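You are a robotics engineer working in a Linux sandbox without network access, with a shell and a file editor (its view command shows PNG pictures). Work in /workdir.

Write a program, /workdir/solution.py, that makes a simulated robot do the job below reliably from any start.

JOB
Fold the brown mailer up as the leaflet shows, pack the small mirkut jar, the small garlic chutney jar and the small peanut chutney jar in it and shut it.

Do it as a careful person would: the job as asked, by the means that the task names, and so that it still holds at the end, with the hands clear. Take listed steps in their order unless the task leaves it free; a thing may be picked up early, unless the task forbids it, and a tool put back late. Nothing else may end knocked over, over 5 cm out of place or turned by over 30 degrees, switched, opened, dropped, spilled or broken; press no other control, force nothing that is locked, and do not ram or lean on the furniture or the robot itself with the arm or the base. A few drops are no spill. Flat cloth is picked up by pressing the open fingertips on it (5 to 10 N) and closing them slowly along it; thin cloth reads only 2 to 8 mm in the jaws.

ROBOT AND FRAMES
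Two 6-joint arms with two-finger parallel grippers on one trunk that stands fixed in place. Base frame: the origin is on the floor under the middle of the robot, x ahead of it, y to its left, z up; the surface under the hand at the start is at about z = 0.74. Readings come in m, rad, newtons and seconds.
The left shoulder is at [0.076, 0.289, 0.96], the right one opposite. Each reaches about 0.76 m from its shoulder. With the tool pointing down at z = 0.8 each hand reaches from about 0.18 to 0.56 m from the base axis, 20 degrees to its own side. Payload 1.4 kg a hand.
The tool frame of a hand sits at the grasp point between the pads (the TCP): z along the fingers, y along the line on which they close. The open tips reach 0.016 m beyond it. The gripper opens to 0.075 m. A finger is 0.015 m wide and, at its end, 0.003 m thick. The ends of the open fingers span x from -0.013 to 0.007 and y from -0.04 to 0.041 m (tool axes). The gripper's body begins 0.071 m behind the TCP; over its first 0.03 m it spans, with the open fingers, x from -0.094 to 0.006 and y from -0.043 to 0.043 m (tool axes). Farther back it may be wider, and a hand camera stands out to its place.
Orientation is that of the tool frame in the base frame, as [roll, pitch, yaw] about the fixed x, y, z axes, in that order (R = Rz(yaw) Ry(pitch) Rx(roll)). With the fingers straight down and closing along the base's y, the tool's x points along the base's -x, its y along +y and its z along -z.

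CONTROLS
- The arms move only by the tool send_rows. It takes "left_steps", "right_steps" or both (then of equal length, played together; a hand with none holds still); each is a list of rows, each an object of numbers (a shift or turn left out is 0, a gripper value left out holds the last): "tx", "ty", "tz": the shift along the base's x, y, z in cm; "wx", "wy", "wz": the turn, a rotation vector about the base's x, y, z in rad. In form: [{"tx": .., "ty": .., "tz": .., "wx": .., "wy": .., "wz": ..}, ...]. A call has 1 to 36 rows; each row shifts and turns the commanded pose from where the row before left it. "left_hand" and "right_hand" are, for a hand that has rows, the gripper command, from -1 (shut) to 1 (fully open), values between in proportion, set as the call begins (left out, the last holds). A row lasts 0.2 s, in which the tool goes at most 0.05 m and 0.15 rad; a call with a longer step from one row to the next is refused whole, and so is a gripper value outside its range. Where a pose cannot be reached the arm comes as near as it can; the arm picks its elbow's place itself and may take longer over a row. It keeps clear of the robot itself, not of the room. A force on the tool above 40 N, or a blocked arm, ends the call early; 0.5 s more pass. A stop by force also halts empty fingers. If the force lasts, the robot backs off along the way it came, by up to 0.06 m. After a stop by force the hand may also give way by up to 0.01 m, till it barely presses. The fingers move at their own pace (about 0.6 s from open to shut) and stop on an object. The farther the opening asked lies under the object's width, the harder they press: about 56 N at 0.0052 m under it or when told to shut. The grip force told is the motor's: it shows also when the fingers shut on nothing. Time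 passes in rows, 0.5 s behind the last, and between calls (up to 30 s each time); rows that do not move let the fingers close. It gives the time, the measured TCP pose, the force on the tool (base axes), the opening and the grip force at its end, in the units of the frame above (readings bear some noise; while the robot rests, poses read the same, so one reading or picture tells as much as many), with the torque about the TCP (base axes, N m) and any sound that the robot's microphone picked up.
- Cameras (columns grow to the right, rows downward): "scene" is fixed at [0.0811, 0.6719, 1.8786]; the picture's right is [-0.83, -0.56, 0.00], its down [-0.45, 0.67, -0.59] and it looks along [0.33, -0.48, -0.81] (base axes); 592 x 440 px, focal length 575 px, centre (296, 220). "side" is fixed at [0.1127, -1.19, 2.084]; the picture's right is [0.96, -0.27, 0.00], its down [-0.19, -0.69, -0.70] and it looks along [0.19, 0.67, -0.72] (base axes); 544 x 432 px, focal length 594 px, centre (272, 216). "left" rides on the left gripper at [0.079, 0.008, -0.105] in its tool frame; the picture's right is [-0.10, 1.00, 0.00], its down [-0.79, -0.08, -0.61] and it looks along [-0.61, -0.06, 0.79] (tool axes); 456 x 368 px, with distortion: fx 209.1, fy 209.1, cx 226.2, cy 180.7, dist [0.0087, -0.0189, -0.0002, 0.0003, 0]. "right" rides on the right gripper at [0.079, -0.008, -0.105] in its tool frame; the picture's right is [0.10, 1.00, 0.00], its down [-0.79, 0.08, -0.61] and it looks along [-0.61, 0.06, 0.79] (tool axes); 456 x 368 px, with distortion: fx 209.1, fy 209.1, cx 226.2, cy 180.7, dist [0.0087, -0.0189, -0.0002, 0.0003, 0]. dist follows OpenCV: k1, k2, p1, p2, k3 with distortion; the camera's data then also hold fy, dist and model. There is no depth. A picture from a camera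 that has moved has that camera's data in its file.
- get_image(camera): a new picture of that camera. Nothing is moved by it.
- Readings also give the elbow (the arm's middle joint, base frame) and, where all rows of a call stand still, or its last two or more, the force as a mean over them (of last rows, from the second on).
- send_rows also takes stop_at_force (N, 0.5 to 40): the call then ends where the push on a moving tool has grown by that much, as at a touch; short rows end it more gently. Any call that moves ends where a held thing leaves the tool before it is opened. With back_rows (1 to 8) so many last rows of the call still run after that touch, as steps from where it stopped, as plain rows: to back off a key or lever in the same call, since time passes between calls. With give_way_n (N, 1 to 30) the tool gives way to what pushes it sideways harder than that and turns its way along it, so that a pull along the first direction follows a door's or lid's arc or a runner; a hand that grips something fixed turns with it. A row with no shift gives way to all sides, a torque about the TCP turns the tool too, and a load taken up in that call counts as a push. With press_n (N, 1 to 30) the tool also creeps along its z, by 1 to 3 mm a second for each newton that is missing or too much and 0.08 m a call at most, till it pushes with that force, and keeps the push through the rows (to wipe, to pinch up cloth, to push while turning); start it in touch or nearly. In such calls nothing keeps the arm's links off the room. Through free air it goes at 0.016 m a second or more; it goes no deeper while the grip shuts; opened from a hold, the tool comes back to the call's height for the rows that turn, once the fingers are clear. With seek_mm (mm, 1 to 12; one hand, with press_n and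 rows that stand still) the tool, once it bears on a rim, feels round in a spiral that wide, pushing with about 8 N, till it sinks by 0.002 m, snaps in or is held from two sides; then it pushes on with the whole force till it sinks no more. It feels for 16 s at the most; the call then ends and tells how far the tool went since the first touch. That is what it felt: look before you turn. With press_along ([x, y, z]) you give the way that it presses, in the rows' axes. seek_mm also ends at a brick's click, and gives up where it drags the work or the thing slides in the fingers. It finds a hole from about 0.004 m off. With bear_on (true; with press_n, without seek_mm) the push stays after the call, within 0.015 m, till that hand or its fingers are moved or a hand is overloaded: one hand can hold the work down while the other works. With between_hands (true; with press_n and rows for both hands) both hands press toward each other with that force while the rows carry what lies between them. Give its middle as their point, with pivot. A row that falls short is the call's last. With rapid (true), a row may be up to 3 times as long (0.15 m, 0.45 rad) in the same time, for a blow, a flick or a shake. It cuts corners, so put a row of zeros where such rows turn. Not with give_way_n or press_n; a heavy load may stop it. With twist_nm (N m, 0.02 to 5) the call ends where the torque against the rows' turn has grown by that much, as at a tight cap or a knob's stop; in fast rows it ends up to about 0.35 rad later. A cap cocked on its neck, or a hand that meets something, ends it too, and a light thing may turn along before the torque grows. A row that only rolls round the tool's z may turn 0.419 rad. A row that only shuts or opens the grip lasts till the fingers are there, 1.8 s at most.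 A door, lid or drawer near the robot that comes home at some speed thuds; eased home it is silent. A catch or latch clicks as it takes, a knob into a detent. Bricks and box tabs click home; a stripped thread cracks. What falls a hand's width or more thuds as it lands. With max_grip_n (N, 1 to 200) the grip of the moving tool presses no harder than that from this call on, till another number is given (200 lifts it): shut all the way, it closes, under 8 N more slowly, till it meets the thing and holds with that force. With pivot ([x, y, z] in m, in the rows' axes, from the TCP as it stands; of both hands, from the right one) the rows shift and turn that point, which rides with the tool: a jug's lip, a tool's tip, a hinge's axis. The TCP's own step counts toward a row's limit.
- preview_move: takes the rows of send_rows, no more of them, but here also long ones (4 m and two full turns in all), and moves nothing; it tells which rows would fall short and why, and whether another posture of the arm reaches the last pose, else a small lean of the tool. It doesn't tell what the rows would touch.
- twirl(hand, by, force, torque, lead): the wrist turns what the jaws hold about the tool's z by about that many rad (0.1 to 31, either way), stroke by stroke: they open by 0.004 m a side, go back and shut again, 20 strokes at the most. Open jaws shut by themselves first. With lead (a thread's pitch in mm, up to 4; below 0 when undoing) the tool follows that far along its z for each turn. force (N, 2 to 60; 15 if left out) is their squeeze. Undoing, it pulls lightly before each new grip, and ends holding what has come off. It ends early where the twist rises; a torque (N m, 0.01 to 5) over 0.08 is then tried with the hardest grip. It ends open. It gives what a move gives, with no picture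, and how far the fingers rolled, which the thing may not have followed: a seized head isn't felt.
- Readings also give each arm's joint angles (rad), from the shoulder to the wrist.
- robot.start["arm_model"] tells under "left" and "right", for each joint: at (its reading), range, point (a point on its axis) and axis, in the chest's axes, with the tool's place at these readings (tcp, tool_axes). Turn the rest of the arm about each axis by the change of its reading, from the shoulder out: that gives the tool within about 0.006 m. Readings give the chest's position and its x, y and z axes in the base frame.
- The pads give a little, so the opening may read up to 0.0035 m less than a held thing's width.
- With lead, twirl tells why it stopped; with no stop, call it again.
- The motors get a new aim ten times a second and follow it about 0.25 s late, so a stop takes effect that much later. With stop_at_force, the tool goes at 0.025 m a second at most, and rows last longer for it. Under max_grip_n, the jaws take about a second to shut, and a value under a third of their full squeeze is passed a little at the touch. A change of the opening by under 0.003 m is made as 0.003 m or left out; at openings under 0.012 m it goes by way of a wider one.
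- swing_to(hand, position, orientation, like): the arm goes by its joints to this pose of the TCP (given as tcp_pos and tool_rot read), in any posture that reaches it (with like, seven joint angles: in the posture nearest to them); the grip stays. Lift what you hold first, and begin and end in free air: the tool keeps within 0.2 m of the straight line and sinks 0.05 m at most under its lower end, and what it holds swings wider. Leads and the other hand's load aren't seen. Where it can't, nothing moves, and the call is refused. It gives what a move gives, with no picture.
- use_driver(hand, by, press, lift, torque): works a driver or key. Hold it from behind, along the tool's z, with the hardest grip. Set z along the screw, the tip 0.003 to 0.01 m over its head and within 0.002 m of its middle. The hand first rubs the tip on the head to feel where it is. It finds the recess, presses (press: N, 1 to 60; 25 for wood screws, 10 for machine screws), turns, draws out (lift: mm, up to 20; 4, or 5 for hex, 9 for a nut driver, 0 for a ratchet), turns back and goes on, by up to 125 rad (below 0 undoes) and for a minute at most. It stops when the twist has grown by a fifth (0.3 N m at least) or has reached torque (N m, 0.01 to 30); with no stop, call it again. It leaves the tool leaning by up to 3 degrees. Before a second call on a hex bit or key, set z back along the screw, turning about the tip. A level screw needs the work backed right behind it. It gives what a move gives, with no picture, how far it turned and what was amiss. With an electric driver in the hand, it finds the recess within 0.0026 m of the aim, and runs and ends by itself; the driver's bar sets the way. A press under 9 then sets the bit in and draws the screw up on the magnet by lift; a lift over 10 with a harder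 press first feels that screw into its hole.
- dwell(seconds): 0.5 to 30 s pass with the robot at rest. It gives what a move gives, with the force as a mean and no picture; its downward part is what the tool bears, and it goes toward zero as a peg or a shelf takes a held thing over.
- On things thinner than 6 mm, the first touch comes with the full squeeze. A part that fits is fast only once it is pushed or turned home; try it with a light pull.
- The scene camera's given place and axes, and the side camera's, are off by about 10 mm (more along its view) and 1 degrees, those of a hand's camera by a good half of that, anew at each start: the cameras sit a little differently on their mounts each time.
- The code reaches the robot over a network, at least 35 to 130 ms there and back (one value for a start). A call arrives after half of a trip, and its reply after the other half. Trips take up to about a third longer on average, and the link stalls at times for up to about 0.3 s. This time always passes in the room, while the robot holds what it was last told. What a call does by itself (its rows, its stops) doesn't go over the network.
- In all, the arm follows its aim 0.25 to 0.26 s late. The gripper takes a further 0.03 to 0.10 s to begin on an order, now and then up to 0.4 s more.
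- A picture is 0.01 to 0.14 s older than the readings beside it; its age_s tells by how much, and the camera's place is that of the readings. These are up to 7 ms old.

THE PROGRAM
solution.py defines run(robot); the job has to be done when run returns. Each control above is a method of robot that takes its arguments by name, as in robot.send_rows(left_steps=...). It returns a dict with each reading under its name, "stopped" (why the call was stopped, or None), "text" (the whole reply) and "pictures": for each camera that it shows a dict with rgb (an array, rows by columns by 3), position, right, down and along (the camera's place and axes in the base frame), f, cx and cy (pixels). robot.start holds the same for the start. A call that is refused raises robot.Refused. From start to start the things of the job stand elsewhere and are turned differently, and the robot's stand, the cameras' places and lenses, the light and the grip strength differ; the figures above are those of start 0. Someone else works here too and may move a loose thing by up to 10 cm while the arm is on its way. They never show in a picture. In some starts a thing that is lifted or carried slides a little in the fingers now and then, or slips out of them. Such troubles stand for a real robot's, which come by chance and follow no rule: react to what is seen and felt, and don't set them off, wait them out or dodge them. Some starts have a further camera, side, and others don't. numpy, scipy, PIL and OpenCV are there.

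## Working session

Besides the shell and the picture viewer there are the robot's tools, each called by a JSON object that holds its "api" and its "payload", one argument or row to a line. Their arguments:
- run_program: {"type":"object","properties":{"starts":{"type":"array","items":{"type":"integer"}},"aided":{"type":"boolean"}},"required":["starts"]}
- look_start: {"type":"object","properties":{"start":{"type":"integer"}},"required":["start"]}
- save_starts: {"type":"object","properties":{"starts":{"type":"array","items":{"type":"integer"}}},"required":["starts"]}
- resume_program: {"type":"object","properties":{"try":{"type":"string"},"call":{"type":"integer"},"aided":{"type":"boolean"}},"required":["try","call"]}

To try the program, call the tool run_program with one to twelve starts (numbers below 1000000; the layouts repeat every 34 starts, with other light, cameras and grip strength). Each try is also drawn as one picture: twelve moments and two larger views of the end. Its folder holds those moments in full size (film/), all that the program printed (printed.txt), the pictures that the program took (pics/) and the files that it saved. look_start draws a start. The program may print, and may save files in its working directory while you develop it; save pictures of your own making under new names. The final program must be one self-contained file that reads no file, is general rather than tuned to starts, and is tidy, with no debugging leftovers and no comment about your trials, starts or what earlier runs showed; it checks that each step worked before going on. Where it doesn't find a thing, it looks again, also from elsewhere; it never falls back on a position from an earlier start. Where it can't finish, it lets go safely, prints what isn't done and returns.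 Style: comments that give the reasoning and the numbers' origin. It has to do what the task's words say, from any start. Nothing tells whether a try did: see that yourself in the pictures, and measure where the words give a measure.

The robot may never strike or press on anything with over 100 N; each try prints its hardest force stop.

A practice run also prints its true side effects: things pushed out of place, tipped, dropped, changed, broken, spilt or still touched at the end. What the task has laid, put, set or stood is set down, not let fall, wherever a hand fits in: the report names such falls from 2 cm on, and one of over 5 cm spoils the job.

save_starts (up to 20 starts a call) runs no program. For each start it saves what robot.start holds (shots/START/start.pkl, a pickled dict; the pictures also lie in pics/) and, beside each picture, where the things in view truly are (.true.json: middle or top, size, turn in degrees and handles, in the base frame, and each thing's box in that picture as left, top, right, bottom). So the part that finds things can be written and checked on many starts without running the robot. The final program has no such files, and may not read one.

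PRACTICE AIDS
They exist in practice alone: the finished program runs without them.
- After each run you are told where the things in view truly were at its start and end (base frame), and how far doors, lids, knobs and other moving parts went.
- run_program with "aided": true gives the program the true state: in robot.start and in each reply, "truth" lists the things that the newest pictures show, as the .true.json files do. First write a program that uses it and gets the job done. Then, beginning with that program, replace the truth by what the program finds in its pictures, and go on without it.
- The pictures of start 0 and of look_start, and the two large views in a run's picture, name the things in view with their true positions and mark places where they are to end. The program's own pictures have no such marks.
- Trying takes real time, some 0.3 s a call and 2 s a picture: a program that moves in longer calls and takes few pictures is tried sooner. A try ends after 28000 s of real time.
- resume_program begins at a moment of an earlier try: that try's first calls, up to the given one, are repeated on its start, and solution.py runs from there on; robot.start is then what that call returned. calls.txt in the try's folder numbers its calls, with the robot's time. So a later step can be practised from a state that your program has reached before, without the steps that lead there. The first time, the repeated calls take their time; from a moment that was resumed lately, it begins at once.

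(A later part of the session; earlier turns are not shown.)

```bash
cd /workdir && cat src/f_fold.py
```

```text
# ---------------------------------------------------------------- folding

class Steps:
    """The steps of the job. Places are given in mm in the mailer's frame and follow from the die-cut.

    A crease springs back to about 0.6 of the sharpest bend that it has been held at, so
    each is bent well past 90 degrees, to about 145. Headings and leans are those at which
    the wrist keeps within its range and the hand clears the table, the card and the other hand.
    Each step sets `expected`, which is where the next look begins its search.
    """

    def __init__(self, rig):
        self.rig, self.box = rig, None
        self.angles = dict.fromkeys(PANELS, 0)  # as last seen
        self.expected = {}  # the angles that the steps since then should have changed

    def at(self, point, heading=0, lean=0, spin=0, side=0, at=(0, 0, 16)):
        """A tool pose as `hand` gives it, but in the mailer's frame and in mm."""
        return self.box @ hand(mm(*point), heading, lean, spin, mm(*at), side)

    def push(self, arm, T, force, at=(0, 0, 16)):
        """The pose to aim for in order to push at T with this force, given in the mailer's axes."""
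        return arm.pushing(T, self.box[:3, :3] @ np.array(force, float), mm(*at))

    def home(self, arm):
        """High over the box's front corner, from where the hand's camera sees all of it."""
        s = sign(arm)
        near = np.clip([*self.box[:2, 3], yaw_of(self.box)], (0.36, 0.02, -10), (0.47, 0.2, 20))
        return on_table(*near) @ hand(mm(-80, s * 125, 200), -s * 52, 25)

    def go_home(self):
        self.rig.swing({arm: self.home(arm) for arm in self.rig.arms.values()}, gaps=dict.fromkeys(self.rig.arms.values(), MAX_GAP))

    def shifted(self, T, x, y, z):
        return pose(p=self.box[:3, :3] @ mm(x, y, z)) @ T

    def hold_down(self, arm, hold, force):
        """Press the shut fingers of an arm that hovers over `hold` on the card there."""
        self.rig.move({arm: [raised(hold, 75), raised(hold, 14)]})
        self.rig.settle(arm, within=0.002)
        self.rig.move({arm: [hold, self.push(arm, hold, force)]}, speed=0.04)

    def hover(self, hold):
        """Above the walls and clear of the upright lid."""
        return self.shifted(hold, -40, 0, 120)

    def let_go(self, arm, hold):
        self.rig.move({arm: [hold, raised(hold, 75), self.hover(hold)]})

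    def hold_inside(self, arm, y=58):
        """On the bottom, across from the ear that is folded; the lean keeps the wrist off the upright lid."""
        s = sign(arm)
        return self.at((10, s * y, 3), 0, 19, -s * 90, -s * 15)

    def hold_bottom(self, arm):
        """On the bottom, leaning away from the side wall that is rolled in."""
        s = sign(arm)
        return self.at((7, s * 47, 3), 0, 19, -s * 90, -s * 24)

    def hold_flap(self, arm):
        """On a side flap while that still lies flat, which leaves the inside free."""
        s = sign(arm)
        return self.at((-5, s * 160, 3), 0, 6, side=-s * 28)

    def raise_front(self):
        """Get the front wall off the table and give its crease a first bend.

        No finger fits under the flat card. So one fingertip pushes on the front edge, 180 mm from the back crease,
        and lifts it by friction while the other hand holds the back wall down. That tilts the whole bottom. Once it
        stays tilted, the finger goes under it, and the wall can be gripped and twisted.
        """
        rig, left, right = self.rig, self.rig.left, self.rig.right
        self.expected = {'bottom': 15, 'back': 20, 'front': 47}
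        pad = (0, 27, 16)
        hold = self.at((105, 5, 3), 0, 10, 0, -30)

        def edge(x, z, lean=5):
            return self.at((x, -45, z), 0, lean, 90, 22, pad)

        def arc(angle, along, across, lean=5, radius=180):
            c, s = cs(angle)
            return self.push(right, edge(56.5 - radius * c, radius * s + 2, lean),
                             (along * c + across * s, 1, across * c - along * s), pad)

        def gripped(bottom, front, at=(0, 0, 16)):
            point = (56.5 - 113 * cs(bottom)[0] - 32 * cs(front)[0], -45, 113 * cs(bottom)[1] + 32 * cs(front)[1])
            return self.at(point, 0, 90 - front, 90, 22, at)

        rig.swing({left: raised(hold, 50), right: edge(-135, 50)}, gaps={left: 0, right: 0.054})
        rig.move({left: raised(hold, 8), right: edge(-133, 10)}, speed=0.1)
        rig.move({left: hold, right: edge(-133, 2)}, speed=0.03)
        # With a friction of about 0.5, the holder's 28 N withstand the 14 N that the fingertip needs on the edge.
        rig.move({left: self.push(left, hold, (-7, -5, -28)), right: arc(0, 0, -5)}, speed=0.06, hold=1)
        rig.move({right: [arc(*a) for a in ((0, 14, -6), (0, 14, -1), (5, 14, 1), (14, 14, 2.5), (25, 14, 3))]},
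                 speed=0.06, hold=10)
        # The edge now stays a little raised: come again, this time beneath it.
        rig.move({right: [edge(-135, 80), edge(-138, 12, 18)]}, speed=0.12)
        rig.move({right: [edge(-138, 2, 18), arc(0, 0, -4, 18), arc(0, 8, -4, 18), arc(0, 8, -1, 18)]}, speed=0.05)
        rig.move({right: [arc(*a) for a in ((10, 8, 2, 20), (20, 7, 3, 25, 178), (30, 5, 3, 30, 175),
                                            (40, 2, 2, 35, 165), (50, 0, 1, 35, 150), (55, 0, 1, 35, 145))]}, speed=0.08)
        self.note('lifted')
        rig.move({right: gripped(55, 55, (0, 12, 16))}, gaps={right: 0.024}, speed=0.05)
        rig.move({right: gripped(55, 55)}, gaps={right: 0}, max_grip_n=25, speed=0.02, hold=4)
        rig.move({right: [gripped(45, 75), gripped(35, 90), gripped(30, 100)]}, speed=0.08)
        self.note('front gripped', right)
        rig.move({left: [hold, raised(hold, 70)]})
        rig.move({right: [gripped(15, 100), gripped(0, 100)], left: self.at((60, 70, 150), 0, 10, 0, -30)}, speed=0.1, hold=5)
        rig.move({right: gripped(0, 90)}, gaps={right: 0.03}, speed=0.1)
        rig.move({right: [raised(gripped(0, 90), 60), self.at((-80, -70, 150), 0, 10, 70, 22)]})

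    def set_front(self, seconds=20):
        """Push the front wall over to 150 degrees and hold it there, so that it stays upright."""
        rig, left, right = self.rig, self.rig.left, self.rig.right
        self.expected = {'bottom': 15, 'back': 20, 'front': 86, 'left front ear': -11, 'right front ear': -11}
        pad, begin = (0, 15, 16), min(self.angles['front'], 90)
        inside = self.at((25, 15, 3), 0, 5, 0, -25)

        def outside(angle, force=0, lean=0, radius=55, clear=1.5):
            c, s = cs(angle)
            T = self.at((-56.5 - radius * c - clear * s, -50, 1.5 + radius * s - clear * c), 0, lean, 90, 28, pad)
            return self.push(right, T, (0.8 * force * s, 0, force * c), pad)
        c, s = cs(begin)
        behind = self.at((-68 - 67 * c, -50, 67 * s - 14), 0, 0, 90, 28, pad)
        rig.swing({left: raised(inside, 110), right: raised(behind, 50)}, gaps={left: 0, right: 0.03})
        rig.move({left: raised(inside, 10), right: behind}, speed=0.1)
        rig.move({left: [inside, self.push(left, inside, (-2, -4, -18))]}, speed=0.04, hold=1)
        rig.move({right: [outside(90, 1, 0, 48), outside(105, 2), outside(125, 4, 5), outside(150, 13, 10)]}, speed=0.1)
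        rig.dwell(seconds)
        self.note('front held', right)
        rig.move({right: [outside(125, 0, 5), outside(100), outside(80, 0, 0, 52, 5), outside(80, 0, 0, 110, 5)]}, speed=0.12)
        rig.move({left: [inside, raised(inside, 110)]}, speed=0.12)

    def hook(self, angle, heading, lean, y=83):
        """The left hand's shut fingers, lying behind the lid and the back wall at this angle, 214 mm from their
        crease.
        """
        c, s = cs(angle)
        return self.at((56.5 + 214 * c + 7 * s, y, 214 * s - 7 * c), heading, lean, 90, at=(0, 0, -14))

    def raise_back(self, seconds=20):
        """Lift the back wall by the lid, which serves as a lever, and press it over the bottom.

        Far from the crease a push would bend the lid's crease as well, so for the hard press the fingertips slide
        down the lid to 85 mm from the back crease.
        """
        rig, left, right, hook = self.rig, self.rig.left, self.rig.right, self.hook
        self.expected = {'bottom': 0, 'front': 80, 'back': 87, 'left back ear': -11, 'right back ear': -11}

        def roof(angle, radius, lean, spin, force=0):
            c, s = cs(angle)
            T = self.at((56.5 + radius * c + 1.5 * s, 52, 1.5 + radius * s - 1.5 * c), -85, lean, spin, at=(6, 0, 16))
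            return self.push(left, T, (-0.8 * force * s, 0, force * c))
        hold, begin = self.hold_flap(right), min(self.angles['back'] - 8, 60)
        heading, lean = np.interp(begin, (13, 60), (-55, -72)), np.interp(begin, (13, 45), (68, 80))
        rig.swing({right: self.hover(hold), left: self.at((40, 200, 190), -50, 50, 50)}, gaps={right: 0, left: 0})
        self.hold_down(right, hold, (0, 4, -18))
        rig.move({left: raised(hook(begin, heading, lean, 160), 60)})
        rig.move({left: [hook(begin, heading, lean, 160), hook(begin, heading, lean)]}, speed=0.1)
        rig.move({left: [hook(*a) for a in ((25, -60, 75), (45, -68, 80), (60, -72, 80), (75, -75, 80), (90, -78, 80),
                                            (105, -80, 80), (118, -85, 72)) if a[0] > begin + 5]})
        self.note('hooked', left)
        down = [roof(126, 195, 50, 70), roof(130, 150, 38, 50, 2), roof(134, 110, 30, 45, 3), roof(138, 85, 25, 45, 4)]
        rig.move({left: down}, speed=0.12)
        self.note('slid', left)
        rig.move({left: roof(148, 84, 25, 45, 11)}, speed=0.08)
        rig.dwell(seconds)
        self.note('back held', left)
        rig.move({left: down[::-1] + [hook(118, -85, 72), hook(100, -80, 80), hook(80, -75, 80), hook(80, -75, 80, 170)]})
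        rig.move({left: self.at((-10, 190, 200), -50, 50, 50)})
        self.let_go(right, hold)
        self.note('back')

    def fold_back_ear(self, worker, holder):
        """Sweep a back ear in with the shut fingers.

        The wrist can't follow the whole turn in one stroke: the first draws the ear forward from behind, the second
        pushes it in from outside and holds it at 142 degrees.
        """
        rig, s = self.rig, sign(worker)
        name = worker.side + ' back ear'
        self.expected = {name: 82, 'back': 78}

        def ear(angle, heading, lean, spin, clear, force=0, out=38, up=20):
            panel = self.box @ fold({'back': 84, name: angle})[name]
            T = hand(apply(panel, mm(56.5 + up, s * (95 + out), -clear)), yaw_of(self.box) - s * heading, lean, -s * spin)
            return worker.pushing(T, force * panel[:3, 2])
        hold = self.hold_inside(holder)
        begin = min(0, self.angles.get(name, 0))
        beside = ear(begin, 80, 48, -88, 18, out=68, up=35)
        rig.swing({holder: self.hover(hold), worker: self.shifted(beside, -45, s * 40, 80)}, gaps={holder: 0, worker: 0})
        self.hold_down(holder, hold, (0, s * 2, -20))
        rig.move({worker: [self.shifted(beside, -10, s * 20, 35), beside]}, speed=0.12)
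        rig.settle(worker)
        rig.move({worker: ear(begin, 80, 47, -82, 22, out=33, up=24)}, speed=0.05)
        self.note('ready')
        rig.move({worker: [ear(*a, up=24) for a in ((20, 80, 47, -82, 8, 2, 34), (45, 76, 49, -84, 7, 2, 37),
                                                    (65, 60, 50, -85, 6, 2, 37))]}, speed=0.1, hold=3)
        self.note('hooked')
        rig.move({worker: [ear(45, 70, 49, -84, 10, out=42), self.at((15, s * 175, 30), -s * 70, 48, s * 84),
                           self.at((5, s * 175, 30), -s * 72, 44, -s * 10), ear(30, 75, 44, 12, 20, out=44)]})
        self.note('again')
        rig.move({worker: [ear(*a) for a in ((45, 68, 44, 18, 5, 2), (85, 58, 44, 28, 4, 2), (115, 59, 44, 26, 4, 2),
                                             (142, 60, 44, 25, 3, 2))]}, speed=0.1, hold=25)
        self.note('ear held')
        rig.move({worker: [ear(100, 58, 44, 28, 10), ear(70, 58, 44, 28, 25), self.at((10, s * 170, 110), -s * 58, 35, -s * 20)]})
        self.let_go(holder, hold)

    def fold_front_ear(self, worker, holder):
        """Grip a front ear from above and turn it in to 145 degrees; on the way back, set it and the front wall
        square.
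        """
        rig, s = self.rig, sign(worker)
        name = worker.side + ' front ear'
        self.expected = {name: 82, 'front': 87}

        def ear(angle, twist=0, front=self.angles['front']):
            grasp = pose(np.column_stack([-s * Y, np.cross(X, -s * Y), X]) @ turn(Z, s * twist), mm(-106.5, s * 126, 1.5))
            return self.box @ fold({'front': front, name: angle})[name] @ grasp
        hold, begin = self.hold_flap(holder), self.angles.get(name, 0)
        first = ear(begin + 5, 25 - begin)
        rig.swing({holder: self.hover(hold), worker: raised(first, 70)}, gaps={holder: 0, worker: 0.045})
        self.hold_down(holder, hold, (0, s * 4, -16))
        rig.move({worker: [raised(first, 40), first]}, speed=0.07)
        rig.move({worker: ear(30)}, gaps={worker: 0}, max_grip_n=15, speed=0.03, hold=3)
        rig.move({worker: [ear(a) for a in range(40, 146, 15)]}, speed=0.1, hold=25)
        rig.move({worker: [ear(a) for a in (130, 115, 100)] + [ear(84, 0, 95), ear(82, 0, 88)]}, speed=0.1)
        rig.grip({worker: 0.025})
        rig.move({worker: raised(ear(82, 0, 88), 60)}, speed=0.12)
        self.note('front ear')
        self.let_go(holder, hold)

    def square_up(self):
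        """Pull the back wall upright again, with the front wall held.

        Folding the ears has pushed it back. Unless both walls stand within about 6 degrees of upright, their ears
        stick up and the side wall can't close over them.
        """
        rig, left, right, hook = self.rig, self.rig.left, self.rig.right, self.hook
        self.expected = {'back': 87}
        aside, hold = self.at((-10, 190, 200), -50, 50, 50), self.at((-56.5, -35, 44), 0, 0, 90, 18)
        rig.swing({right: raised(hold, 75), left: aside}, gaps={right: 0.04, left: 0})
        rig.settle(right)
        rig.move({right: hold, left: hook(60, -72, 80, 170)}, speed=0.1)
        rig.grip({right: 0}, max_grip_n=35, hold=4)
        rig.move({right: self.push(right, hold, (0, 0, -6))}, speed=0.08)
        rig.move({left: [hook(60, -72, 80), hook(85, -76, 80), hook(102, -80, 80)]}, hold=3)
        self.note('nudged', left, right)
        rig.move({left: [hook(80, -75, 80), hook(80, -75, 80, 170), aside]})
        rig.move({right: right.tool}, speed=0.08)
        rig.grip({right: 0.03})
        rig.move({right: raised(hold, 75)})

    def lift_side(self, worker, holder):
        """Raise a side flap so far that a finger can get behind it.

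        As with the front wall, a fingertip lifts the flap's edge by friction. That edge lies 139 mm from the crease.
        """
        rig, s, hold = self.rig, sign(worker), self.hold_bottom(holder)
        self.expected = {worker.side + ' outer': 48, worker.side + ' rim': 8, worker.side + ' inner': 10}
< truncated lines 260-319 >
...gin, 0), ((begin + 90) / 2, 0), (90, 0))]
            path = [inner(1000 * s * y, 1000 * z, force, force, 8, 36, 20) for (_, y, z), force in zip(spots, (0, 1, 2, 3))]
            path.append(inner(52, 70, 2, 4))
        else:  # the inner wall would curl up outside the ears: the outer finger raises the wall first
            path = [raised(outer(begin, 0, 42, 22), 40), outer(begin, 0, 42, 22), outer(begin + 15, 2, 42), outer(90, 4, 40), outer(90, 4, 15)]
        rig.move({worker: path + [inner(50, 58, 2, 3)]}, speed=0.1)
        self.note('astride', worker)
        rig.move({worker: [inner(53, 50, 1, 3, gap=50), inner(55, 38, 1, 2, gap=50)]}, speed=0.05, gaps={worker: 0.05}, max_grip_n=50, hold=1)
        self.note('down', worker)
        rig.move({worker: [inner(67, 34, 1, 1, gap=34), inner(71, 26, 0, 1, gap=34)]}, speed=0.05, gaps={worker: 0.034})
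        self.note('34', worker)

    def lock_side(self, worker, holder, hold):
        """Squeeze the wall's three layers together and press the rim down with the palm until both tabs click.

        Pressed too early, the tabs stand on the bottom beside their slots and jam. So the fingers first close low on
        the wall and slide up it, which draws the tabs outward.
        """
        rig, s, clicks = self.rig, sign(worker), self.rig.clicks

        def astride(z, up=0, y=95):
            return self.push(worker, self.at((32, s * y, z), 0, 44), (0, 0, up))

        def palm(force):
            return self.push(worker, self.at((32, s * 95, 19), 0, 44), (0, 0, -force), (0, 0, -64))
        for force in (20, 22, 24, 24):
            if rig.clicks >= clicks + 2:
                break
            try:
                if not worker.gap < 0.0145:
                    rig.move({worker: astride(22, y=89)}, speed=0.06, gaps={worker: 0.024})
                    rig.settle(worker, most=4, within=0.003)
                    self.note('low', worker)
                    worker.load = np.zeros(3)
                    rig.move({worker: [astride(24, 1, 93), astride(32, 5)]}, speed=0.03, gaps={worker: 0}, max_grip_n=10, hold=2)
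                    self.note('drawn', worker)
                rig.grip({worker: 0}, max_grip_n=55, hold=5)
                self.note('squeezed', worker)
                if worker.gap < 0.0065:  # three layers of card read 8 to 9 mm
                    break
                if worker.gap > 0.011:
                    rig.grip({worker: 0.024})
                    continue
                rig.grip({worker: 0}, max_grip_n=16, hold=3)
                rig.move({worker: [palm(8), palm(force)]}, speed=0.07, hold=1)
                self.note(f'press {force}', worker)
                # The tabs find their slots when the inner wall is pressed flat or when it is let go.
                # The grip eases by steps, or the palm would drop on the rim.
                for gap, squeeze in ((0, 45), (0, 10), (0, 5), (0.014, 45))[rig.clicks >= clicks + 2:]:
                    rig.grip({worker: gap}, max_grip_n=squeeze, hold=4)
                    self.note(f'eased {squeeze}', worker)
            except Blocked:  # a stop on force has taken the push off both hands
                rig.move({holder: self.push(holder, hold, (0, s * 3, -17))}, speed=0.08)
            rig.move({worker: palm(0)}, speed=0.1)
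        return rig.clicks > clicks

    def pack_jar(self, name, y):
        """Take a jar from the side, under its lid, and stand it in the mailer at y.

        The hand leans by as little as the reach allows; its fingers close along x, where the
        107 mm between the walls leave room to open them.
        """
        rig, arm, lean = self.rig, self.rig.right, 27 if y > 0 else 22
        top = self.find_jar(name)
        for _ in range(4):  # look again from close by until the jar has stayed where it was
            grasp = hand(top - mm(0, 0, 26), arm.bearing(top), lean)
            rig.swing({arm: raised(grasp, 110), rig.left: parked(rig.left)}, gaps={arm: 0.07})
            rig.move({arm: raised(grasp, 70)}, speed=0.1)
            rig.settle(arm)
            seen = fit_jar([rig.look(arm.side)], name, top)
            if seen is not None and np.linalg.norm(seen - top) < 0.02:
                break
            rig.move({arm: raised(grasp, 110)})
            top = self.find_jar(name)
        else:
            return
        self.note_jar(name, seen)
        grasp = pose(p=seen - top) @ grasp

        def slot(y, z, tilt=6):
            foot = mm(2, y, 3 + z)
            return self.box @ about(foot, turn(Y, -tilt)) @ hand(foot + mm(0, 0, 18), 90, lean)
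        rig.move({arm: [raised(grasp, 40), grasp]}, speed=0.08, hold=1)
        self.note('at jar', arm)
        rig.grip({arm: 0}, max_grip_n=35, hold=6)
        outside = self.shifted(slot(-50, 95), -15, -110, 0)
        with rig.carrying(arm):
            try:
                rig.follow({arm: [raised(grasp, 12), raised(grasp, 85)]}, 4)
                self.note('lifted', arm)
                if arm.gap < 0.035:
                    raise Blocked('the jar has slipped')
                # Tilted to the front, the wrist passes the edge of the tuck flap.
                rig.move({arm: [outside, slot(y - 6, 95, 13)]})
                rig.move({arm: slot(y - 6, 75, 13)}, speed=0.06, hold=1)
                rig.settle(arm)
                rig.move({arm: [slot(y - 6, 25, 13), slot(y - 6, 6), slot(y, 5), slot(y, -1)]}, speed=0.06, hold=2)
                self.note('down', arm)
            except Blocked:
                if arm.gap > 0.035 and arm.tool[2, 3] > TABLE + 0.035:  # still held in the air: take it back
                    rig.move({arm: [pose(p=(outside - arm.tool)[2, 3] * Z) @ arm.tool, raised(grasp, 85), grasp]}, speed=0.1, hold=2)
                raise
        rig.grip({arm: 0.056}, hold=3)
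        rig.move({arm: [slot(y, 35), slot(y - 10, 90), outside]}, speed=0.1)

    def note_jar(self, name, seen):
        pass

    def hold_side(self, arm):
        return self.at((-22, sign(arm) * 95, 52), 0, 50)

    def grip_side(self, arm):
        """Hold the mailer by a side wall and press it on the table, or it would slide away from the other hand."""
        rig, hold = self.rig, self.hold_side(arm)
        rig.move({arm: raised(hold, 35)}, gaps={arm: 0.03}, speed=0.08)
        rig.settle(arm)
        rig.move({arm: hold}, speed=0.08)
        rig.grip({arm: 0}, max_grip_n=35, hold=4)
        rig.move({arm: self.push(arm, hold, (0, 0, -14))}, speed=0.08)

    def leave_side(self, arm):
        rig, hold = self.rig, self.hold_side(arm)
        rig.move({arm: arm.tool}, speed=0.08)
        rig.grip({arm: 0.03})
        rig.move({arm: [raised(hold, 30), self.at((-50, sign(arm) * 105, 110), 0, 42), self.at((-50, sign(arm) * 190, 140), 0, 42)]})

    def fold_wing(self, worker, holder):
        """Push a wing of the upright lid round with one finger, then squeeze it flat on the lid.

        The squeeze bends it to about 172 degrees; after 1.5 s it stays at 95. Below 90 it would land on the side
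        wall, above 100 on a jar.
        """
        rig, s, gap = self.rig, sign(worker), 70
        self.expected = {worker.side + ' wing': 96}

        def wing(angle, heading, clear, out=40):
            c, sine = cs(angle)
            return self.at((57.7 - out * sine + clear * c, s * (87.7 + out * c + clear * sine), 122), -s * heading, 66,
                           at=(0, -s * gap / 2, 16))
        rig.swing({holder: raised(self.hold_side(holder), 50), worker: wing(0, 55, 0, 105)}, gaps={worker: gap / 1000})
        self.grip_side(holder)
        self.note('held', holder)
        rig.move({worker: wing(0, 55, 30, 85)}, speed=0.1)
        rig.settle(worker)
        rig.move({worker: wing(0, 55, 30, 35)}, speed=0.1)
        for step in ((20, 55, 8), (45, 55, 3), (70, 62, 1), (95, 68, 0), (120, 75, 0), (145, 78, 0)):
            rig.follow({worker: wing(*step)}, 7, speed=0.08)
        rig.settle(worker, most=7, within=0.004)
        self.note('pushed', worker)
        worker.load = np.zeros(3)
        rig.move({worker: self.at((53, s * 55, 122), -s * 78, 66)}, gaps={worker: 0}, max_grip_n=12, speed=0.04)
        for _ in range(3):
            if worker.gap > 0.014:
                rig.grip({worker: 0}, hold=1)
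        rig.dwell(1.5)
        self.note('squeezed', worker)
        rig.move({worker: [wing(130, 78, 0), wing(100, 70, 6)]}, gaps={worker: gap / 1000}, speed=0.06)
        rig.move({worker: [wing(70, 60, 10), wing(30, 55, 0, 100), self.at((-20, s * 200, 150), -s * 30, 50)]})
        self.leave_side(holder)

    def on_tuck(self, lid, tuck, gap, y, side, clear=0, out=34):
        """The left hand astride the lid's ridge, its near fingertip on the tuck."""
        panel = self.box @ fold({'back': 90, 'lid': lid, 'tuck': tuck})['tuck']
        # The hand turns with the lid, or the near finger would ride up the tuck and let it open.
        lean = np.interp(lid, (24, 37, 46, 55, 64), (0, 17, 28, 33, 28))
        return hand(apply(panel, mm(234 + out, y, -clear)), yaw_of(self.box), lean, -90, mm(0, -gap / 2, 16), side)

    def fold_tuck(self):
        """Bend the tuck flap so that it stays at about 75 degrees.

        A push on the straight flap would bend the lid instead, so the right hand twists it to 80 degrees and the left
        pushes it on to 133. No more than that: it is the flap's spring against the front wall that keeps the lid
        shut.
        """
        rig, left, right = self.rig, self.rig.left, self.rig.right
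        self.expected = {'tuck': 75, 'lid': 2}

        def gripped(angle, lid=6, back=0):
            R = turn(Z, 35) @ np.column_stack([-X, Z, Y])
            panel = self.box @ fold({'back': 90, 'lid': lid, 'tuck': angle})['tuck']
            return panel @ pose(R, mm(265, -50, 1.5) - R @ mm(0, 0, 16 + back))

        def peg(angle, lid=3, clear=0):
            return self.on_tuck(lid, angle, 62, 42, -32, clear, 38)
        aside = self.at((20, 130, 215), 0, 8, -90, -40)
        begin = np.clip(self.angles['tuck'], 0, 60), self.angles['lid']
        rig.swing({right: gripped(*begin, 60), left: aside}, gaps={right: 0.045, left: 0.062})
        rig.settle(right, left)
        rig.move({right: gripped(*begin)}, speed=0.08)
        rig.grip({right: 0}, max_grip_n=45, hold=5)
        self.note('tuck gripped', right)
        rig.move({right: [self.push(right, gripped(a, lid), (0, 0, -3))
                          for a, lid in ((5, 3), (30, 6), (55, 6), (80, 6)) if a > begin[0]]}, speed=0.08)
        self.note('twisted', right)
        rig.move({left: peg(80, 6, 25)}, speed=0.12)
        rig.move({left: self.push(left, peg(80, 6), (0, 0, -4))}, speed=0.05)
        self.note('taken', left, right)
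        rig.grip({right: 0.025}, hold=1)
        rig.move({right: [self.shifted(gripped(73), 0, -45, 0), self.shifted(gripped(62), 0, -80, 10)]}, speed=0.1)
        self.note('handed over', left)
        left.load = -5 * Z
        for angle in (90, 105, 120, 133):
            rig.follow({left: peg(angle)}, 10, speed=0.08)
            self.note(f'peg {angle}', left)
        rig.settle(left, most=10, within=0.003)
        rig.dwell(3)
        self.note('pushed', left)
        left.load = np.zeros(3)
        rig.move({left: [peg(110), peg(85, 0), peg(70, 0, 15), aside]}, speed=0.08)
        rig.move({right: self.at((-40, -170, 200), 50, 40), left: self.shifted(aside, -60, 30, 10)})
        self.note('tuck')

    def shut(self):
        """Swing the lid down with the tuck flap pinched in, and press it home.

        To pass inside the front wall the flap has to be bent by 107 degrees or more, so the left hand holds the ridge
        between lid and flap in a V. The right fingers stand by the mailer so that it doesn't slide: before it while
        the lid is upright, behind it if the lid is half shut already, where the push on the flap is a level one.
        """
        rig, left, right = self.rig, self.rig.left, self.rig.right
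        begin, bent = self.angles['back'] + self.angles['lid'] - 90, self.angles['tuck']
        half_shut = begin > 25
        self.expected = {'lid': 90, 'tuck': 88}

        def stop(clear=0, up=0, out=0):
            if half_shut:
                return self.at((63 + clear, -35 - out, 52 + up), 70, 44, -45)
            return self.at((-59 - clear, -out, 30 + up), 65, 62, 82, at=(6, 0, 16))

        def vee(lid, gap, tuck=113, clear=0, out=40):
            return self.on_tuck(lid, tuck, gap, -10 if half_shut else 12, -42, clear, out)

        def top(angle, lean, force=0, clear=0, side=-42):
            panel, pad = self.box @ fold({'back': 90, 'lid': angle})['lid'], mm(0, 29, 16)
            T = hand(apply(panel, mm(205, 12, -clear)), yaw_of(self.box), lean, -90, pad, side)
            return left.pushing(T, -force * Z, pad)
        away = self.at((-105, -140, 130), 60, 45, 50)
        rig.swing({right: away, left: self.at((-20, 200, 170), -30, 50)}, gaps={right: 0, left: 0.058})
        rig.move({right: stop(21, 40, 100)})
        out = 54 if half_shut else 40
        rig.move({right: [stop(16, 10, 40), stop(11)],
                  left: [self.at((20, 170, 215), -10, 15, -70, -35), vee(begin, 58, bent, 25, out)]})
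        rig.settle(right, left)
        rig.move({right: stop(), left: vee(begin, 58, bent, 0, out)}, speed=0.06)
        self.note('ready', left, right)
        # A half-shut lid gives under the push until the flap is square to it; then the finger's friction lifts it.
        giving = (begin + 5, 72), (begin + 4, 86), (47, 97), (40, 106), (36, 113)
        for begin, tuck in giving if half_shut else ((begin + 3, 100), (begin + 3, 113)):
            rig.follow({left: vee(begin, 58, tuck, 0, out)}, 7, speed=0.06)
            self.note(f'tuck {tuck}', left, right)
        rig.move({left: vee(begin + 2, 41, out=out)}, gaps={left: 0.016}, max_grip_n=6, speed=0.025, hold=3)
        self.note('pinched', left)
        for lid in (14, 21, 28, 37, 46, 55, 64):
            if lid > begin + 2:
                # The opening tells how deep the ridge sits between the fingers. The V wedges them off, so aim deeper.
                gap = 1000 * left.gap
                depth = np.clip((gap - 3) / 1.02 + 4 * ramp(lid, 21, 37), 18, 42)
                rig.follow({left: vee(lid, gap, out=depth), right: stop()}, 9, speed=0.06)
                self.note(f'lid {lid}', left, right)
        left.load, right.load = np.zeros(3), np.zeros(3)
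        rig.move({left: top(72, 20, 3), right: stop(16, 10, 100)}, gaps={left: 0.058}, speed=0.08)
        self.note('in', left)
        rig.move({left: [top(82, 10, 5, side=-30), top(90, 5, 9, side=-25)]}, speed=0.06, hold=10)
        self.note('pressed', left)
        rig.move({left: [top(90, 5, side=-25), top(90, 5, 0, 80, -25)]}, speed=0.08, hold=5)
        rig.move({right: [stop(26, 40, 110), away]})
        self.note('released')

    def note(self, tag, *arms):
        pass
```

```bash
cd /workdir && sed -n 258,322p src/f_fold.py
```

```text
        rig, s, hold = self.rig, sign(worker), self.hold_bottom(holder)
        self.expected = {worker.side + ' outer': 48, worker.side + ' rim': 8, worker.side + ' inner': 10}
        pad = (0, s * 26, 16)

        def outer(y, z, side, lean):
            return self.at((0, s * y, z), 0, lean, 0, -s * side, pad)

        def arc(angle, along, across, side=10, lean=3, radius=139):
            c, sine = cs(angle)
            return self.push(worker, outer(98.2 + radius * c, radius * sine + 2, side, lean),
                             (0, -s * (along * c + across * sine), across * c - along * sine), pad)
        rig.swing({holder: self.hover(hold), worker: outer(247, 85, 10, 3)}, gaps={holder: 0, worker: 0.052})
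        self.hold_down(holder, hold, (0, s * 5, -23))
        rig.move({worker: outer(247, 14, 10, 3)}, speed=0.12)
        rig.move({worker: [outer(246, 2, 10, 3), arc(0, 0, -4)]}, speed=0.04)
        rig.move({worker: [arc(0, 10, -5), arc(0, 10, -1), arc(5, 10, 1), arc(14, 10, 1.5, 14)]}, speed=0.06)
        self.note('a14', worker)
        rig.move({worker: [arc(*a) for a in ((25, 8, 1.5, 20, 6), (37, 5, 1.5, 25, 10, 136), (50, 2, 1.5, 30, 15, 128),
                                             (70, 0, 1.5, 28, 22, 122), (90, 0, 2, 25, 24, 120))] + [outer(76, 114, 28, 24)]},
                 speed=0.1, hold=3)
        self.note('swept', worker)
        rig.move({worker: [outer(110, 125, 25, 24), outer(150, 160, 15, 24)]})
        self.let_go(holder, hold)

    def fold_side(self, worker, holder):
        """Roll a side flap over the two ears and lock its tabs in the bottom's slots."""
        rig, s, hold = self.rig, sign(worker), self.hold_bottom(holder)
        self.expected = {f'{worker.side} {part}': 50 for part in ('outer', 'rim', 'inner')}  # if it springs back
        rig.swing({holder: self.hover(hold), worker: self.at((0, s * 225, 160), 0, 25, 0, -s * 10)}, gaps={holder: 0, worker: 0.062})
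        self.hold_down(holder, hold, (0, s * 3, -21))
        self.roll_side(worker)
        # A hand that is held up by 30 mm has landed on the wall, not astride it.
        if worker.lag[2] > -0.03 and self.lock_side(worker, holder, hold):
            self.expected = dict.fromkeys(self.expected, 90)
        rig.grip({worker: 0.03}, hold=1, max_grip_n=45)
        rig.move({worker: [self.at((5, s * 95, 75), 0, 40), self.at((-50, s * 125, 130), 0, 25)]})
        self.let_go(holder, hold)

    def roll_side(self, worker):
        """Sweep the flap up and over the ears with one finger of the open hand, until the hand stands astride the
        wall, and narrow the fingers as the inner wall goes down.
        """
        rig, s, name = self.rig, sign(worker), worker.side + ' '
        begin, curl = self.angles[name + 'outer'], self.angles[name + 'rim'] + self.angles[name + 'inner']

        def inner(y, z, inward=0, down=0, side=0, lean=42, x=30, gap=62):
            pad = (0, -s * gap / 2, 16)
            return self.push(worker, self.at((x, s * y, z), 0, lean, 0, -s * side, pad), (0, -s * inward, -down), pad)

        def outer(angle, inward, side, clear=1.5):
            pad, (c, sine) = (0, s * 31, 16), cs(angle)
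            T = self.at((20, s * (98.2 + 54 * c + clear * sine), 1.5 + 54 * sine - clear * c), 0, 36, 0, -s * side, pad)
            return self.push(worker, T, (0, -s * inward, 0), pad)
        if curl < 35:
            _, reach, top = 1000 * np.abs(apply(fold(self.angles)[name + 'inner'], mm(0, s * 236, 0)))
            low = np.clip(top - 14, 70, 92)  # the finger has to catch the flap under its end
            path = [inner(*step) for step in ((max(225, reach + 25), 150, 0, 0, 5, 24, 0), (max(225, reach + 25), low, 0, 0, 5, 24, 0),
                                              (190, low, 0, 0, 0, 30, 5),
                                              (120, 108, 1, 0, 8, 36, 20), (75, 108, 3, 1, 8), (54, 90, 3, 3, 5), (52, 72, 2, 4))]
        elif curl < 88:  # it has sprung back half rolled: push on the inner wall wherever that is
            spots = [apply(fold(self.angles | {name + 'outer': angle})[name + 'inner'], mm(0, s * 212, -clear))
                     for angle, clear in ((begin, 25), (begin, 0), ((begin + 90) / 2, 0), (90, 0))]
            path = [inner(1000 * s * y, 1000 * z, force, force, 8, 36, 20) for (_, y, z), force in zip(spots, (0, 1, 2, 3))]
            path.append(inner(52, 70, 2, 4))
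        else:  # the inner wall would curl up outside the ears: the outer finger raises the wall first
```

```bash
cd /workdir && cat src/d_arm.py
```

```text
# ---------------------------------------------------------------- arms

# The corners of a hand, in its tool frame: tips, gripper body, camera and wrist.
HAND_CORNERS = np.array([mm(x, s * y, z) for s in (1, -1) for x, y, z in (
    (0, 41, 16), (6, 62, -64), (-94, 62, -64), (6, 45, -101), (-94, 45, -101), (98, 20, -97), (98, 20, -124),
    (-10, 34, -255), (-78, 34, -255))])
HAND_HULL = np.vstack([np.linspace(a, b, 5) for a, b in combinations(HAND_CORNERS, 2)])


def over_deck(T):
    """How far a hand at T stays from the robot's deck, which fills x < 0.15 and z < 0.845."""
    return (apply(T, HAND_CORNERS)[:, ::2] - [0.15, 0.845]).max(1).min()


def off_deck(T, margin):
    """T, tipped forward about its fingertips until it keeps `margin` from the deck; by 20 degrees at most."""
    for degrees in range(21):
        tipped = about(apply(T, TIP * Z), turn(Y, degrees)) @ T
        if over_deck(tipped) >= margin:
            break
    return tipped


class Arm:
    """One arm's kinematics, with the errors of its readings.

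    The readings come from the motors. The true tool pose follows from them by an offset
    in each joint and a small shift of the arm's foot; both are fitted to pictures.
    """
    JOINTS = [0, 1, 3, 4, 5, 6]  # the third of the seven readings is a fixed link
    STIFFNESS = np.array([75, 75, 80, 10, 10.5, 5])  # N m per radian that a joint trails its command

    def __init__(self, side, start):
        model, chest = start['arm_model'][side], np.array(start['chest position'])
        self.side = side
        self.rest = np.array(model['at'])[self.JOINTS]
        self.limits = np.array(model['range'])[self.JOINTS]
        self.limits[2, 0] = 0.35  # the elbow is straight at 0.24 rad: stay on this side of that
        self.pivots = np.array(model['point'])[self.JOINTS] + chest
        self.axes = unit(np.array(model['axis'])[self.JOINTS])
        self.rest_tool = pose(Rotation.from_matrix(np.array(model['tool_axes']).T).as_matrix(),
                              model['tcp'] + chest)
        self.errors = np.zeros(12)
        self.sightings = []
        self.read(start)
        self.mount = inverse(self.reading) @ given_pose(start['pictures'][side])
        self.resync()
        self.lost = False

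    def read(self, reply):
        def get(name):
            return np.array(reply[f'{self.side}_{name}'])
        self.reading = pose(Rotation.from_euler('xyz', get('tool_rot')).as_matrix(), get('tcp_pos'))
        self.q = get('joint angles')[self.JOINTS]
        self.gap = float(get('finger_gap'))
        self.force = get('ft_force')

    def resync(self):
        """Take the arm's place as its command, as the robot does after a stop."""
        self.command, self.command_q = self.reading, self.q
        self.lost = True  # the robot's own command may be a centimetre from this
        self.load = np.zeros(3)  # the force at the fingertips that the commands make up for
        self.lead = np.zeros(6)  # how far the joints' commands run ahead for it

    def take_up(self, most):
        """Make up for the present effort in the commands to come, up to `most` newtons."""
        effort = self.effort
        self.load = effort * min(1, most / (np.linalg.norm(effort) + 1e-9))

    def chain(self, q):
        """Tool pose, and each joint's pivot and axis, at these joint angles."""
        T, pivots, axes = np.eye(4), [], []
        for pivot, axis, angle in zip(self.pivots, self.axes, q - self.rest):
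            pivots.append(T[:3, :3] @ pivot + T[:3, 3])
            axes.append(T[:3, :3] @ axis)
            T = T @ about(pivot, exp(axis * angle))
        return T @ self.rest_tool, np.array(pivots), np.array(axes)

    def solve(self, T, q, limits):
        """Joint angles near q for the tool pose T, and by how much they miss it (m)."""
        best, damping = None, 2e-5
        for _ in range(40):
            now, pivots, axes = self.chain(q)
            miss = offset(T, now) * [1, 1, 1, 0.2, 0.2, 0.2]  # a radian counts as 0.2 m
            if best is None or np.linalg.norm(miss) < np.linalg.norm(best[1]):
                best = (q, miss, np.vstack([np.cross(axes, now[:3, 3] - pivots).T, 0.2 * axes.T]))
                damping = max(2e-5, damping / 3)
            else:
                damping *= 8
            q, miss, J = best
            if np.linalg.norm(miss) < 2e-5 or damping > 1:
                break
            # A joint that would run on into its limit takes no part in the step.
            pull = J.T @ miss
            J = J * ~((q <= limits[:, 0]) & (pull < 0) | (q >= limits[:, 1]) & (pull > 0))
            step = J.T @ np.linalg.solve(J @ J.T + damping * np.eye(6), miss)
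            q = np.clip(q + step * min(1, 0.4 / (np.abs(step).max() + 1e-9)), *limits.T)
        return best[0], np.linalg.norm(best[1])

    def foot(self, errors):
        return pose(p=errors[6:9]) @ about(self.pivots[0], exp(errors[9:]))

    def true(self, reading, q, errors=None):
        errors = self.errors if errors is None else errors
        return self.foot(errors) @ self.chain(q + errors[:6])[0] @ inverse(self.chain(q)[0]) @ reading

    @property
    def tool(self):
        """Where the tool truly is."""
        return self.true(self.reading, self.q)

    @property
    def aim(self):
        """Where the tool is meant to be."""
        q = self.command_q - self.lead
        return self.true(self.chain(q)[0] @ inverse(self.chain(self.command_q)[0]) @ self.command, q)

    def levers(self, q, at=(0, 0, TIP)):
        """Each joint's torque for a newton along each axis at the tool point `at`."""
        T, pivots, axes = self.chain(q + self.errors[:6])
        return np.cross(axes, apply(T, at) - pivots)

    def force_for(self, shift):
        """The force at the fingertips that moves them by this much in the soft joints."""
        levers = self.levers(self.q)
        # At full stretch the arm is rigid one way; 2000 N/m bounds the answer there.
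        return np.linalg.solve(levers.T @ (levers / self.STIFFNESS[:, None]) + np.eye(3) / 2000, shift)

    @property
    def lag(self):
        """From the fingertips to where they are meant to be."""
        return apply(self.aim, TIP * Z) - apply(self.tool, TIP * Z)

    @property
    def effort(self):
        """The force that the fingertips exert, as the joints' give shows it."""
        return self.load + self.force_for(self.lag)

    def joints_for(self, T, q):
        """The joints' command near q that truly gives T, and the miss if T is out of reach."""
        offsets = self.errors[:6]
        q, miss = self.solve(inverse(self.foot(self.errors)) @ T, q + offsets, self.limits + offsets[:, None] + [0.02, -0.02])
        return q - offsets, miss

    def spared(self, q, care):
        """The command q, with more room to the joints' limits and the deck the greater the care (0 to 2)."""
        limits = self.limits + (0.01 + 0.04 * care) * np.array([1, -1])
        q = np.clip(q, *limits.T)
        return self.solve(off_deck(self.chain(q)[0], 0.008 + 0.011 * care), q, limits)[0] if care else q

    def sweep(self, T, first, last, n):
        """Commands (pose and joint angles) that lead from T and `first` to `last` in n even steps."""
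        slip = offset(T, self.chain(first)[0])  # after a stop, the two differ by the model's error
        return [(nudged(self.chain(q)[0], slip * (1 - k / n)), q) for k, q in enumerate(np.linspace(first, last, n + 1))]

    def posture(self, T):
        """Joint angles for T with the elbow up, from no matter where, and the miss."""
        reach = T[:3, 3] - 0.2 * T[:3, 2] - self.pivots[0]
        tries = []
        for roll in (0, 1.5, -1.5):
            q = np.array([-np.arctan2(reach[1], reach[0]) * -self.axes[0, 2], 0.8, 1.5, 0.5, np.pi / 2, roll])
            tries.append(self.joints_for(T, q))
            if tries[-1][1] < 1e-4:
                break
        return min(tries, key=lambda t: t[1])

    def ease(self, T):
        """How far the joints stay from their limits at T (rad); below 0 if it is out of reach."""
        if over_deck(T) < 0.015:
            return -1
        q, miss = self.posture(T)
        return -1 - miss if miss > 0.001 else np.minimum(q - self.limits[:, 0], self.limits[:, 1] - q).min()

    def bearing(self, point):
        """The heading from the arm's foot to a point."""
        return np.degrees(np.arctan2(*(point - self.pivots[0])[1::-1]))

    def pushing(self, T, force, at=(0, 0, TIP)):
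        """The pose to aim for so that the tool, held up at T, pushes with this force at its point `at`."""
        q, _ = self.posture(T)
        lead = self.levers(q, at) @ np.asarray(force, float) / self.STIFFNESS
        # An arm that trails its command by about 0.17 m counts as blocked.
        ahead = q + lead * 0.155 / max(0.155, np.linalg.norm(offset(self.chain(q + lead)[0], self.chain(q)[0])[:3]))
        return self.true(self.chain(ahead)[0], ahead) @ inverse(self.true(self.chain(q)[0], q)) @ T

    def calibrate(self):
        """Fit the errors to the camera poses sighted so far; returns the largest miss at the fingertips."""
        # Expected sizes: 2 degrees a joint; 20 mm and 1 degree at the foot.
        expected = np.r_[[0.035] * 6, [0.02] * 3, 0.015, 0.015, 0.03]

        def misses(errors):
            return np.concatenate([weight @ offset(seen, self.true(reading, q, errors) @ self.mount)
                                   for reading, q, seen, weight in self.sightings] + [errors / expected])
        self.errors = least_squares(misses, self.errors, loss='soft_l1', f_scale=2, x_scale=1e-2, xtol=1e-4).x
        return max(np.linalg.norm(offset(seen @ inverse(self.mount), self.true(reading, q))[:3])
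                   for reading, q, seen, _ in self.sightings)


def hand(point, heading=0, lean=0, spin=0, at=(0, 0, TIP), side=0):
    """A tool pose that has the tool point `at` on `point`.

    The fingers point down, swung by `side` to the left of `heading` and by `lean` toward it. With spin 0 the camera
    trails and the fingers close across the heading; spin turns the tool about its own
    axis, anticlockwise as seen from above.
    """
    R = turn(Z, heading) @ turn(Y, -lean) @ turn(X, side) @ turn(Z, spin) @ np.diag([-1.0, 1.0, -1.0])
    return pose(R, np.asarray(point, float) - R @ np.asarray(at, float))


def blend(A, B, t):
    return nudged(A, t * offset(B, A))


def rows(plans):
    """The rows of send_rows that lead from each planned command to the next."""
    def row(a, b):
        step = offset(b[0], a[0]) * [100, 100, 100, 1, 1, 1]
        return dict(zip(('tx', 'ty', 'tz', 'wx', 'wy', 'wz'), np.round(step, 6).tolist()))
    return {arm.side + '_steps': list(map(row, plan, plan[1:])) for arm, plan in plans.items()}


class Rig:
    """The robot, moved and seen in true coordinates."""
    laden = False
    clicks = 0

    def __init__(self, robot):
        self.robot = robot
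        self.arms = {side: Arm(side, robot.start) for side in ('left', 'right')}
        self.left, self.right = self.arms.values()
        self.fixed = {name: given_pose(picture) for name, picture in robot.start['pictures'].items()
                      if name not in self.arms}
        self.reply = robot.start
        self.casts = {}

    def look(self, camera):
        picture = self.robot.get_image(camera=camera)['pictures'][camera]
        casts = self.casts.setdefault(camera, [])
        if len(casts) < 5:  # the first pictures show much of the table and the card
            casts.append(colour_cast(picture))
        T = self.fixed[camera] if camera in self.fixed else self.arms[camera].tool @ self.arms[camera].mount
        return View(picture, T, np.median(casts, 0))

    def take(self, reply):
        self.reply = reply
        self.clicks += reply.get('heard', '').count('click')
        for arm in self.arms.values():
            arm.read(reply)

    def move(self, paths, speed=0.15, hold=0, gaps=None, **options):
        """Lead each arm of `paths` through its poses, in step."""
        paths = {arm: [path] if isinstance(path, np.ndarray) else list(path) for arm, path in paths.items()}
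        tracks = {arm: [arm.aim] for arm in paths}
        for k in range(max(1, *map(len, paths.values()))):
            legs = {arm: (tracks[arm][-1], path[k] if k < len(path) else tracks[arm][-1])
                    for arm, path in paths.items()}
            spans = np.array([offset(b, a) for a, b in legs.values()])
            # A row may turn 0.15 rad; slow moves also turn more slowly.
            n = max(np.linalg.norm(spans[:, :3], axis=1).max() / (speed * ROW),
                    np.linalg.norm(spans[:, 3:], axis=1).max() / min(0.135, 0.05 + speed))
            n = max(1, int(np.ceil(n - 0.01)))
            for arm, (a, b) in legs.items():
                tracks[arm] += [blend(a, b, (i + 1) / n) for i in range(n)]
        joints, leads = {}, {}
        for arm, track in tracks.items():
            q, joints[arm] = arm.command_q - arm.lead, []
            for T in track[1:]:
                q, miss = arm.joints_for(T, q)
                if miss > 0.02:
                    raise Blocked('a place is out of reach')
                leads[arm] = arm.levers(q) @ arm.load / arm.STIFFNESS
                joints[arm].append(q + leads[arm])
        plans = self.plan(joints, 0.049)
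        if plans is None:
            raise Blocked('an arm would meet the robot')
        for arm in paths:
            arm.lead = leads[arm]
        self.play(plans, hold, gaps or {}, options)

    def swing(self, goals, speed=0.25, hold=0, gaps=None):
        """Take each arm to its pose by turning its joints evenly; for free air only."""
        joints = {}
        for arm, T in goals.items():
            q, miss = arm.posture(T)
            if miss > 0.02:
                raise Blocked('a place is out of reach')
            joints[arm] = [q]
        plans = self.plan(joints, min(0.049, speed * ROW))
        for arm in goals:
            arm.load, arm.lead = np.zeros(3), np.zeros(6)
        if plans is None:  # leave the way to the robot
            for arm in goals:
                self.anchor(arm, arm.spared(joints[arm][0], 2))
            plans = {arm: [(arm.command, arm.command_q)] * 2 for arm in goals}
        self.play(plans, hold, gaps or {}, {})
        for arm in goals:
            if arm.lost:
                self.anchor(arm, arm.command_q)

    def anchor(self, arm, q):
        """Rows are relative, so an error in the command would stay for good. swing_to sets it outright."""
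        T = arm.chain(q)[0]
        try:
            self.take(self.robot.swing_to(hand=arm.side, position=T[:3, 3].tolist(), like=np.insert(q, 2, 0).tolist(),
                                          orientation=Rotation.from_matrix(T[:3, :3]).as_euler('xyz').tolist()))
        except self.robot.Refused as reason:
            raise Blocked(str(reason))
        arm.command, arm.command_q, arm.lost = T, q, False
        self.halted()

    def plan(self, joints, longest):
        """For each arm, its command row by row through these joint angles; None if the robot can't follow."""
        for care in range(3):
            plans = {arm: [(arm.command, arm.command_q)] for arm in joints}
            for goals in zip(*joints.values()):
                legs = {arm: (plans[arm][-1], arm.spared(q, care)) for arm, q in zip(joints, goals)}
                n, excess = 0, 2
                while excess > 1:  # as many rows as it takes to keep each within the limits of a row
                    n = max(n + 1, int(n * excess) - 1)
                    parts = {arm: arm.sweep(*first, last, n) for arm, (first, last) in legs.items()}
                    spans = np.array([offset(b[0], a[0]) for part in parts.values() for a, b in zip(part, part[1:])])
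                    excess = max(np.linalg.norm(spans[:, :3], axis=1).max() / longest,
                                 np.linalg.norm(spans[:, 3:], axis=1).max() / 0.148)
                for arm, part in parts.items():
                    plans[arm] += part[1:]
            # A row that falls short leaves the command where only the robot knows it, so ask first.
            picks = np.unique(np.linspace(0, len(plans[arm]) - 1, 37).round().astype(int))
            preview = self.robot.preview_move(**rows({arm: [plan[k] for k in picks] for arm, plan in plans.items()}))
            if 'fall short' not in preview['text']:
                return plans
        return None

    def halted(self):
        """Follow the robot in resetting the commands if the last call was cut short; says why it was."""
        reason = self.reply['stopped'] or ''
        short = [arm for arm in self.arms.values() if any(key.startswith(arm.side + ' hand out of') for key in self.reply)]
        for arm in self.arms.values() if reason else short:
            arm.resync()
        return reason or ('out of reach' if short else '')

    def play(self, plans, hold, gaps, options):
        """Send the planned rows and `hold` rows of rest, 36 a call."""
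        plans = {arm: plan + plan[-1:] * hold for arm, plan in plans.items()}
        while (length := len(next(iter(plans.values())))) > 1:
            hands = {arm.side + '_hand': float(np.clip(2 * gaps[arm] / MAX_GAP - 1, -1, 1)) for arm in plans if arm in gaps}
            self.take(self.robot.send_rows(**rows({arm: plan[:37] for arm, plan in plans.items()}), **hands, **options))
            idle = {arm: [(arm.command, arm.command_q)] * length for arm in self.arms.values()}
            reason, done = self.halted(), min(36, length - 1)
            if not reason:
                plans = {arm: plan[done:] for arm, plan in plans.items()}
                for arm, plan in plans.items():
                    arm.command, arm.command_q = plan[0]
            elif 'left the tool' in reason and not self.laden:
                # Card that turns between the fingers counts as lost, which also takes the push off
                # the other hand. Lead both back to the plan.
                done = min(done, int(re.search(r'row (\d+)', reason).group(1)))
                plans = {arm: [(blend(arm.command, plan[done][0], t), plan[done][1]) for t in np.arange(5) / 5] + plan[done:]
                         for arm, plan in (idle | plans).items()}
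            else:
                raise Blocked('a hand was stopped: ' + reason)

    def grip(self, gaps, hold=3, **options):
        """Set the openings of these arms and wait for the fingers."""
        self.move({arm: [] for arm in gaps}, hold=hold, gaps=gaps, **options)

    def follow(self, paths, most, speed=0.1, gaps=None, **options):
        """As move, but after each pose the arms take up the load that held them back,
        up to `most` newtons, so that they keep to their paths under it."""
        paths = {arm: [path] if isinstance(path, np.ndarray) else list(path) for arm, path in paths.items()}
        for k in range(max(map(len, paths.values()))):
            self.move({arm: path[k:k + 1] for arm, path in paths.items()}, speed, gaps=gaps, **options)
            for arm in paths:
                arm.take_up(most)

    def settle(self, *arms, most=5, within=0.0015):
        """Bring the fingertips to where they are meant to be, with `most` newtons at most."""
        for _ in range(3):
            if max(np.linalg.norm(arm.lag) for arm in arms) < within:
                break
            for arm in arms:
                arm.take_up(most)
            self.move({arm: [] for arm in arms}, hold=1)

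    @contextmanager
    def carrying(self, arm):
        """Meanwhile a thing that leaves the fingers ends the motion."""
        self.laden = True
        try:
            yield
        finally:
            self.laden, arm.load = False, np.zeros(3)

    def dwell(self, seconds):
        self.take(self.robot.dwell(seconds=seconds))
```

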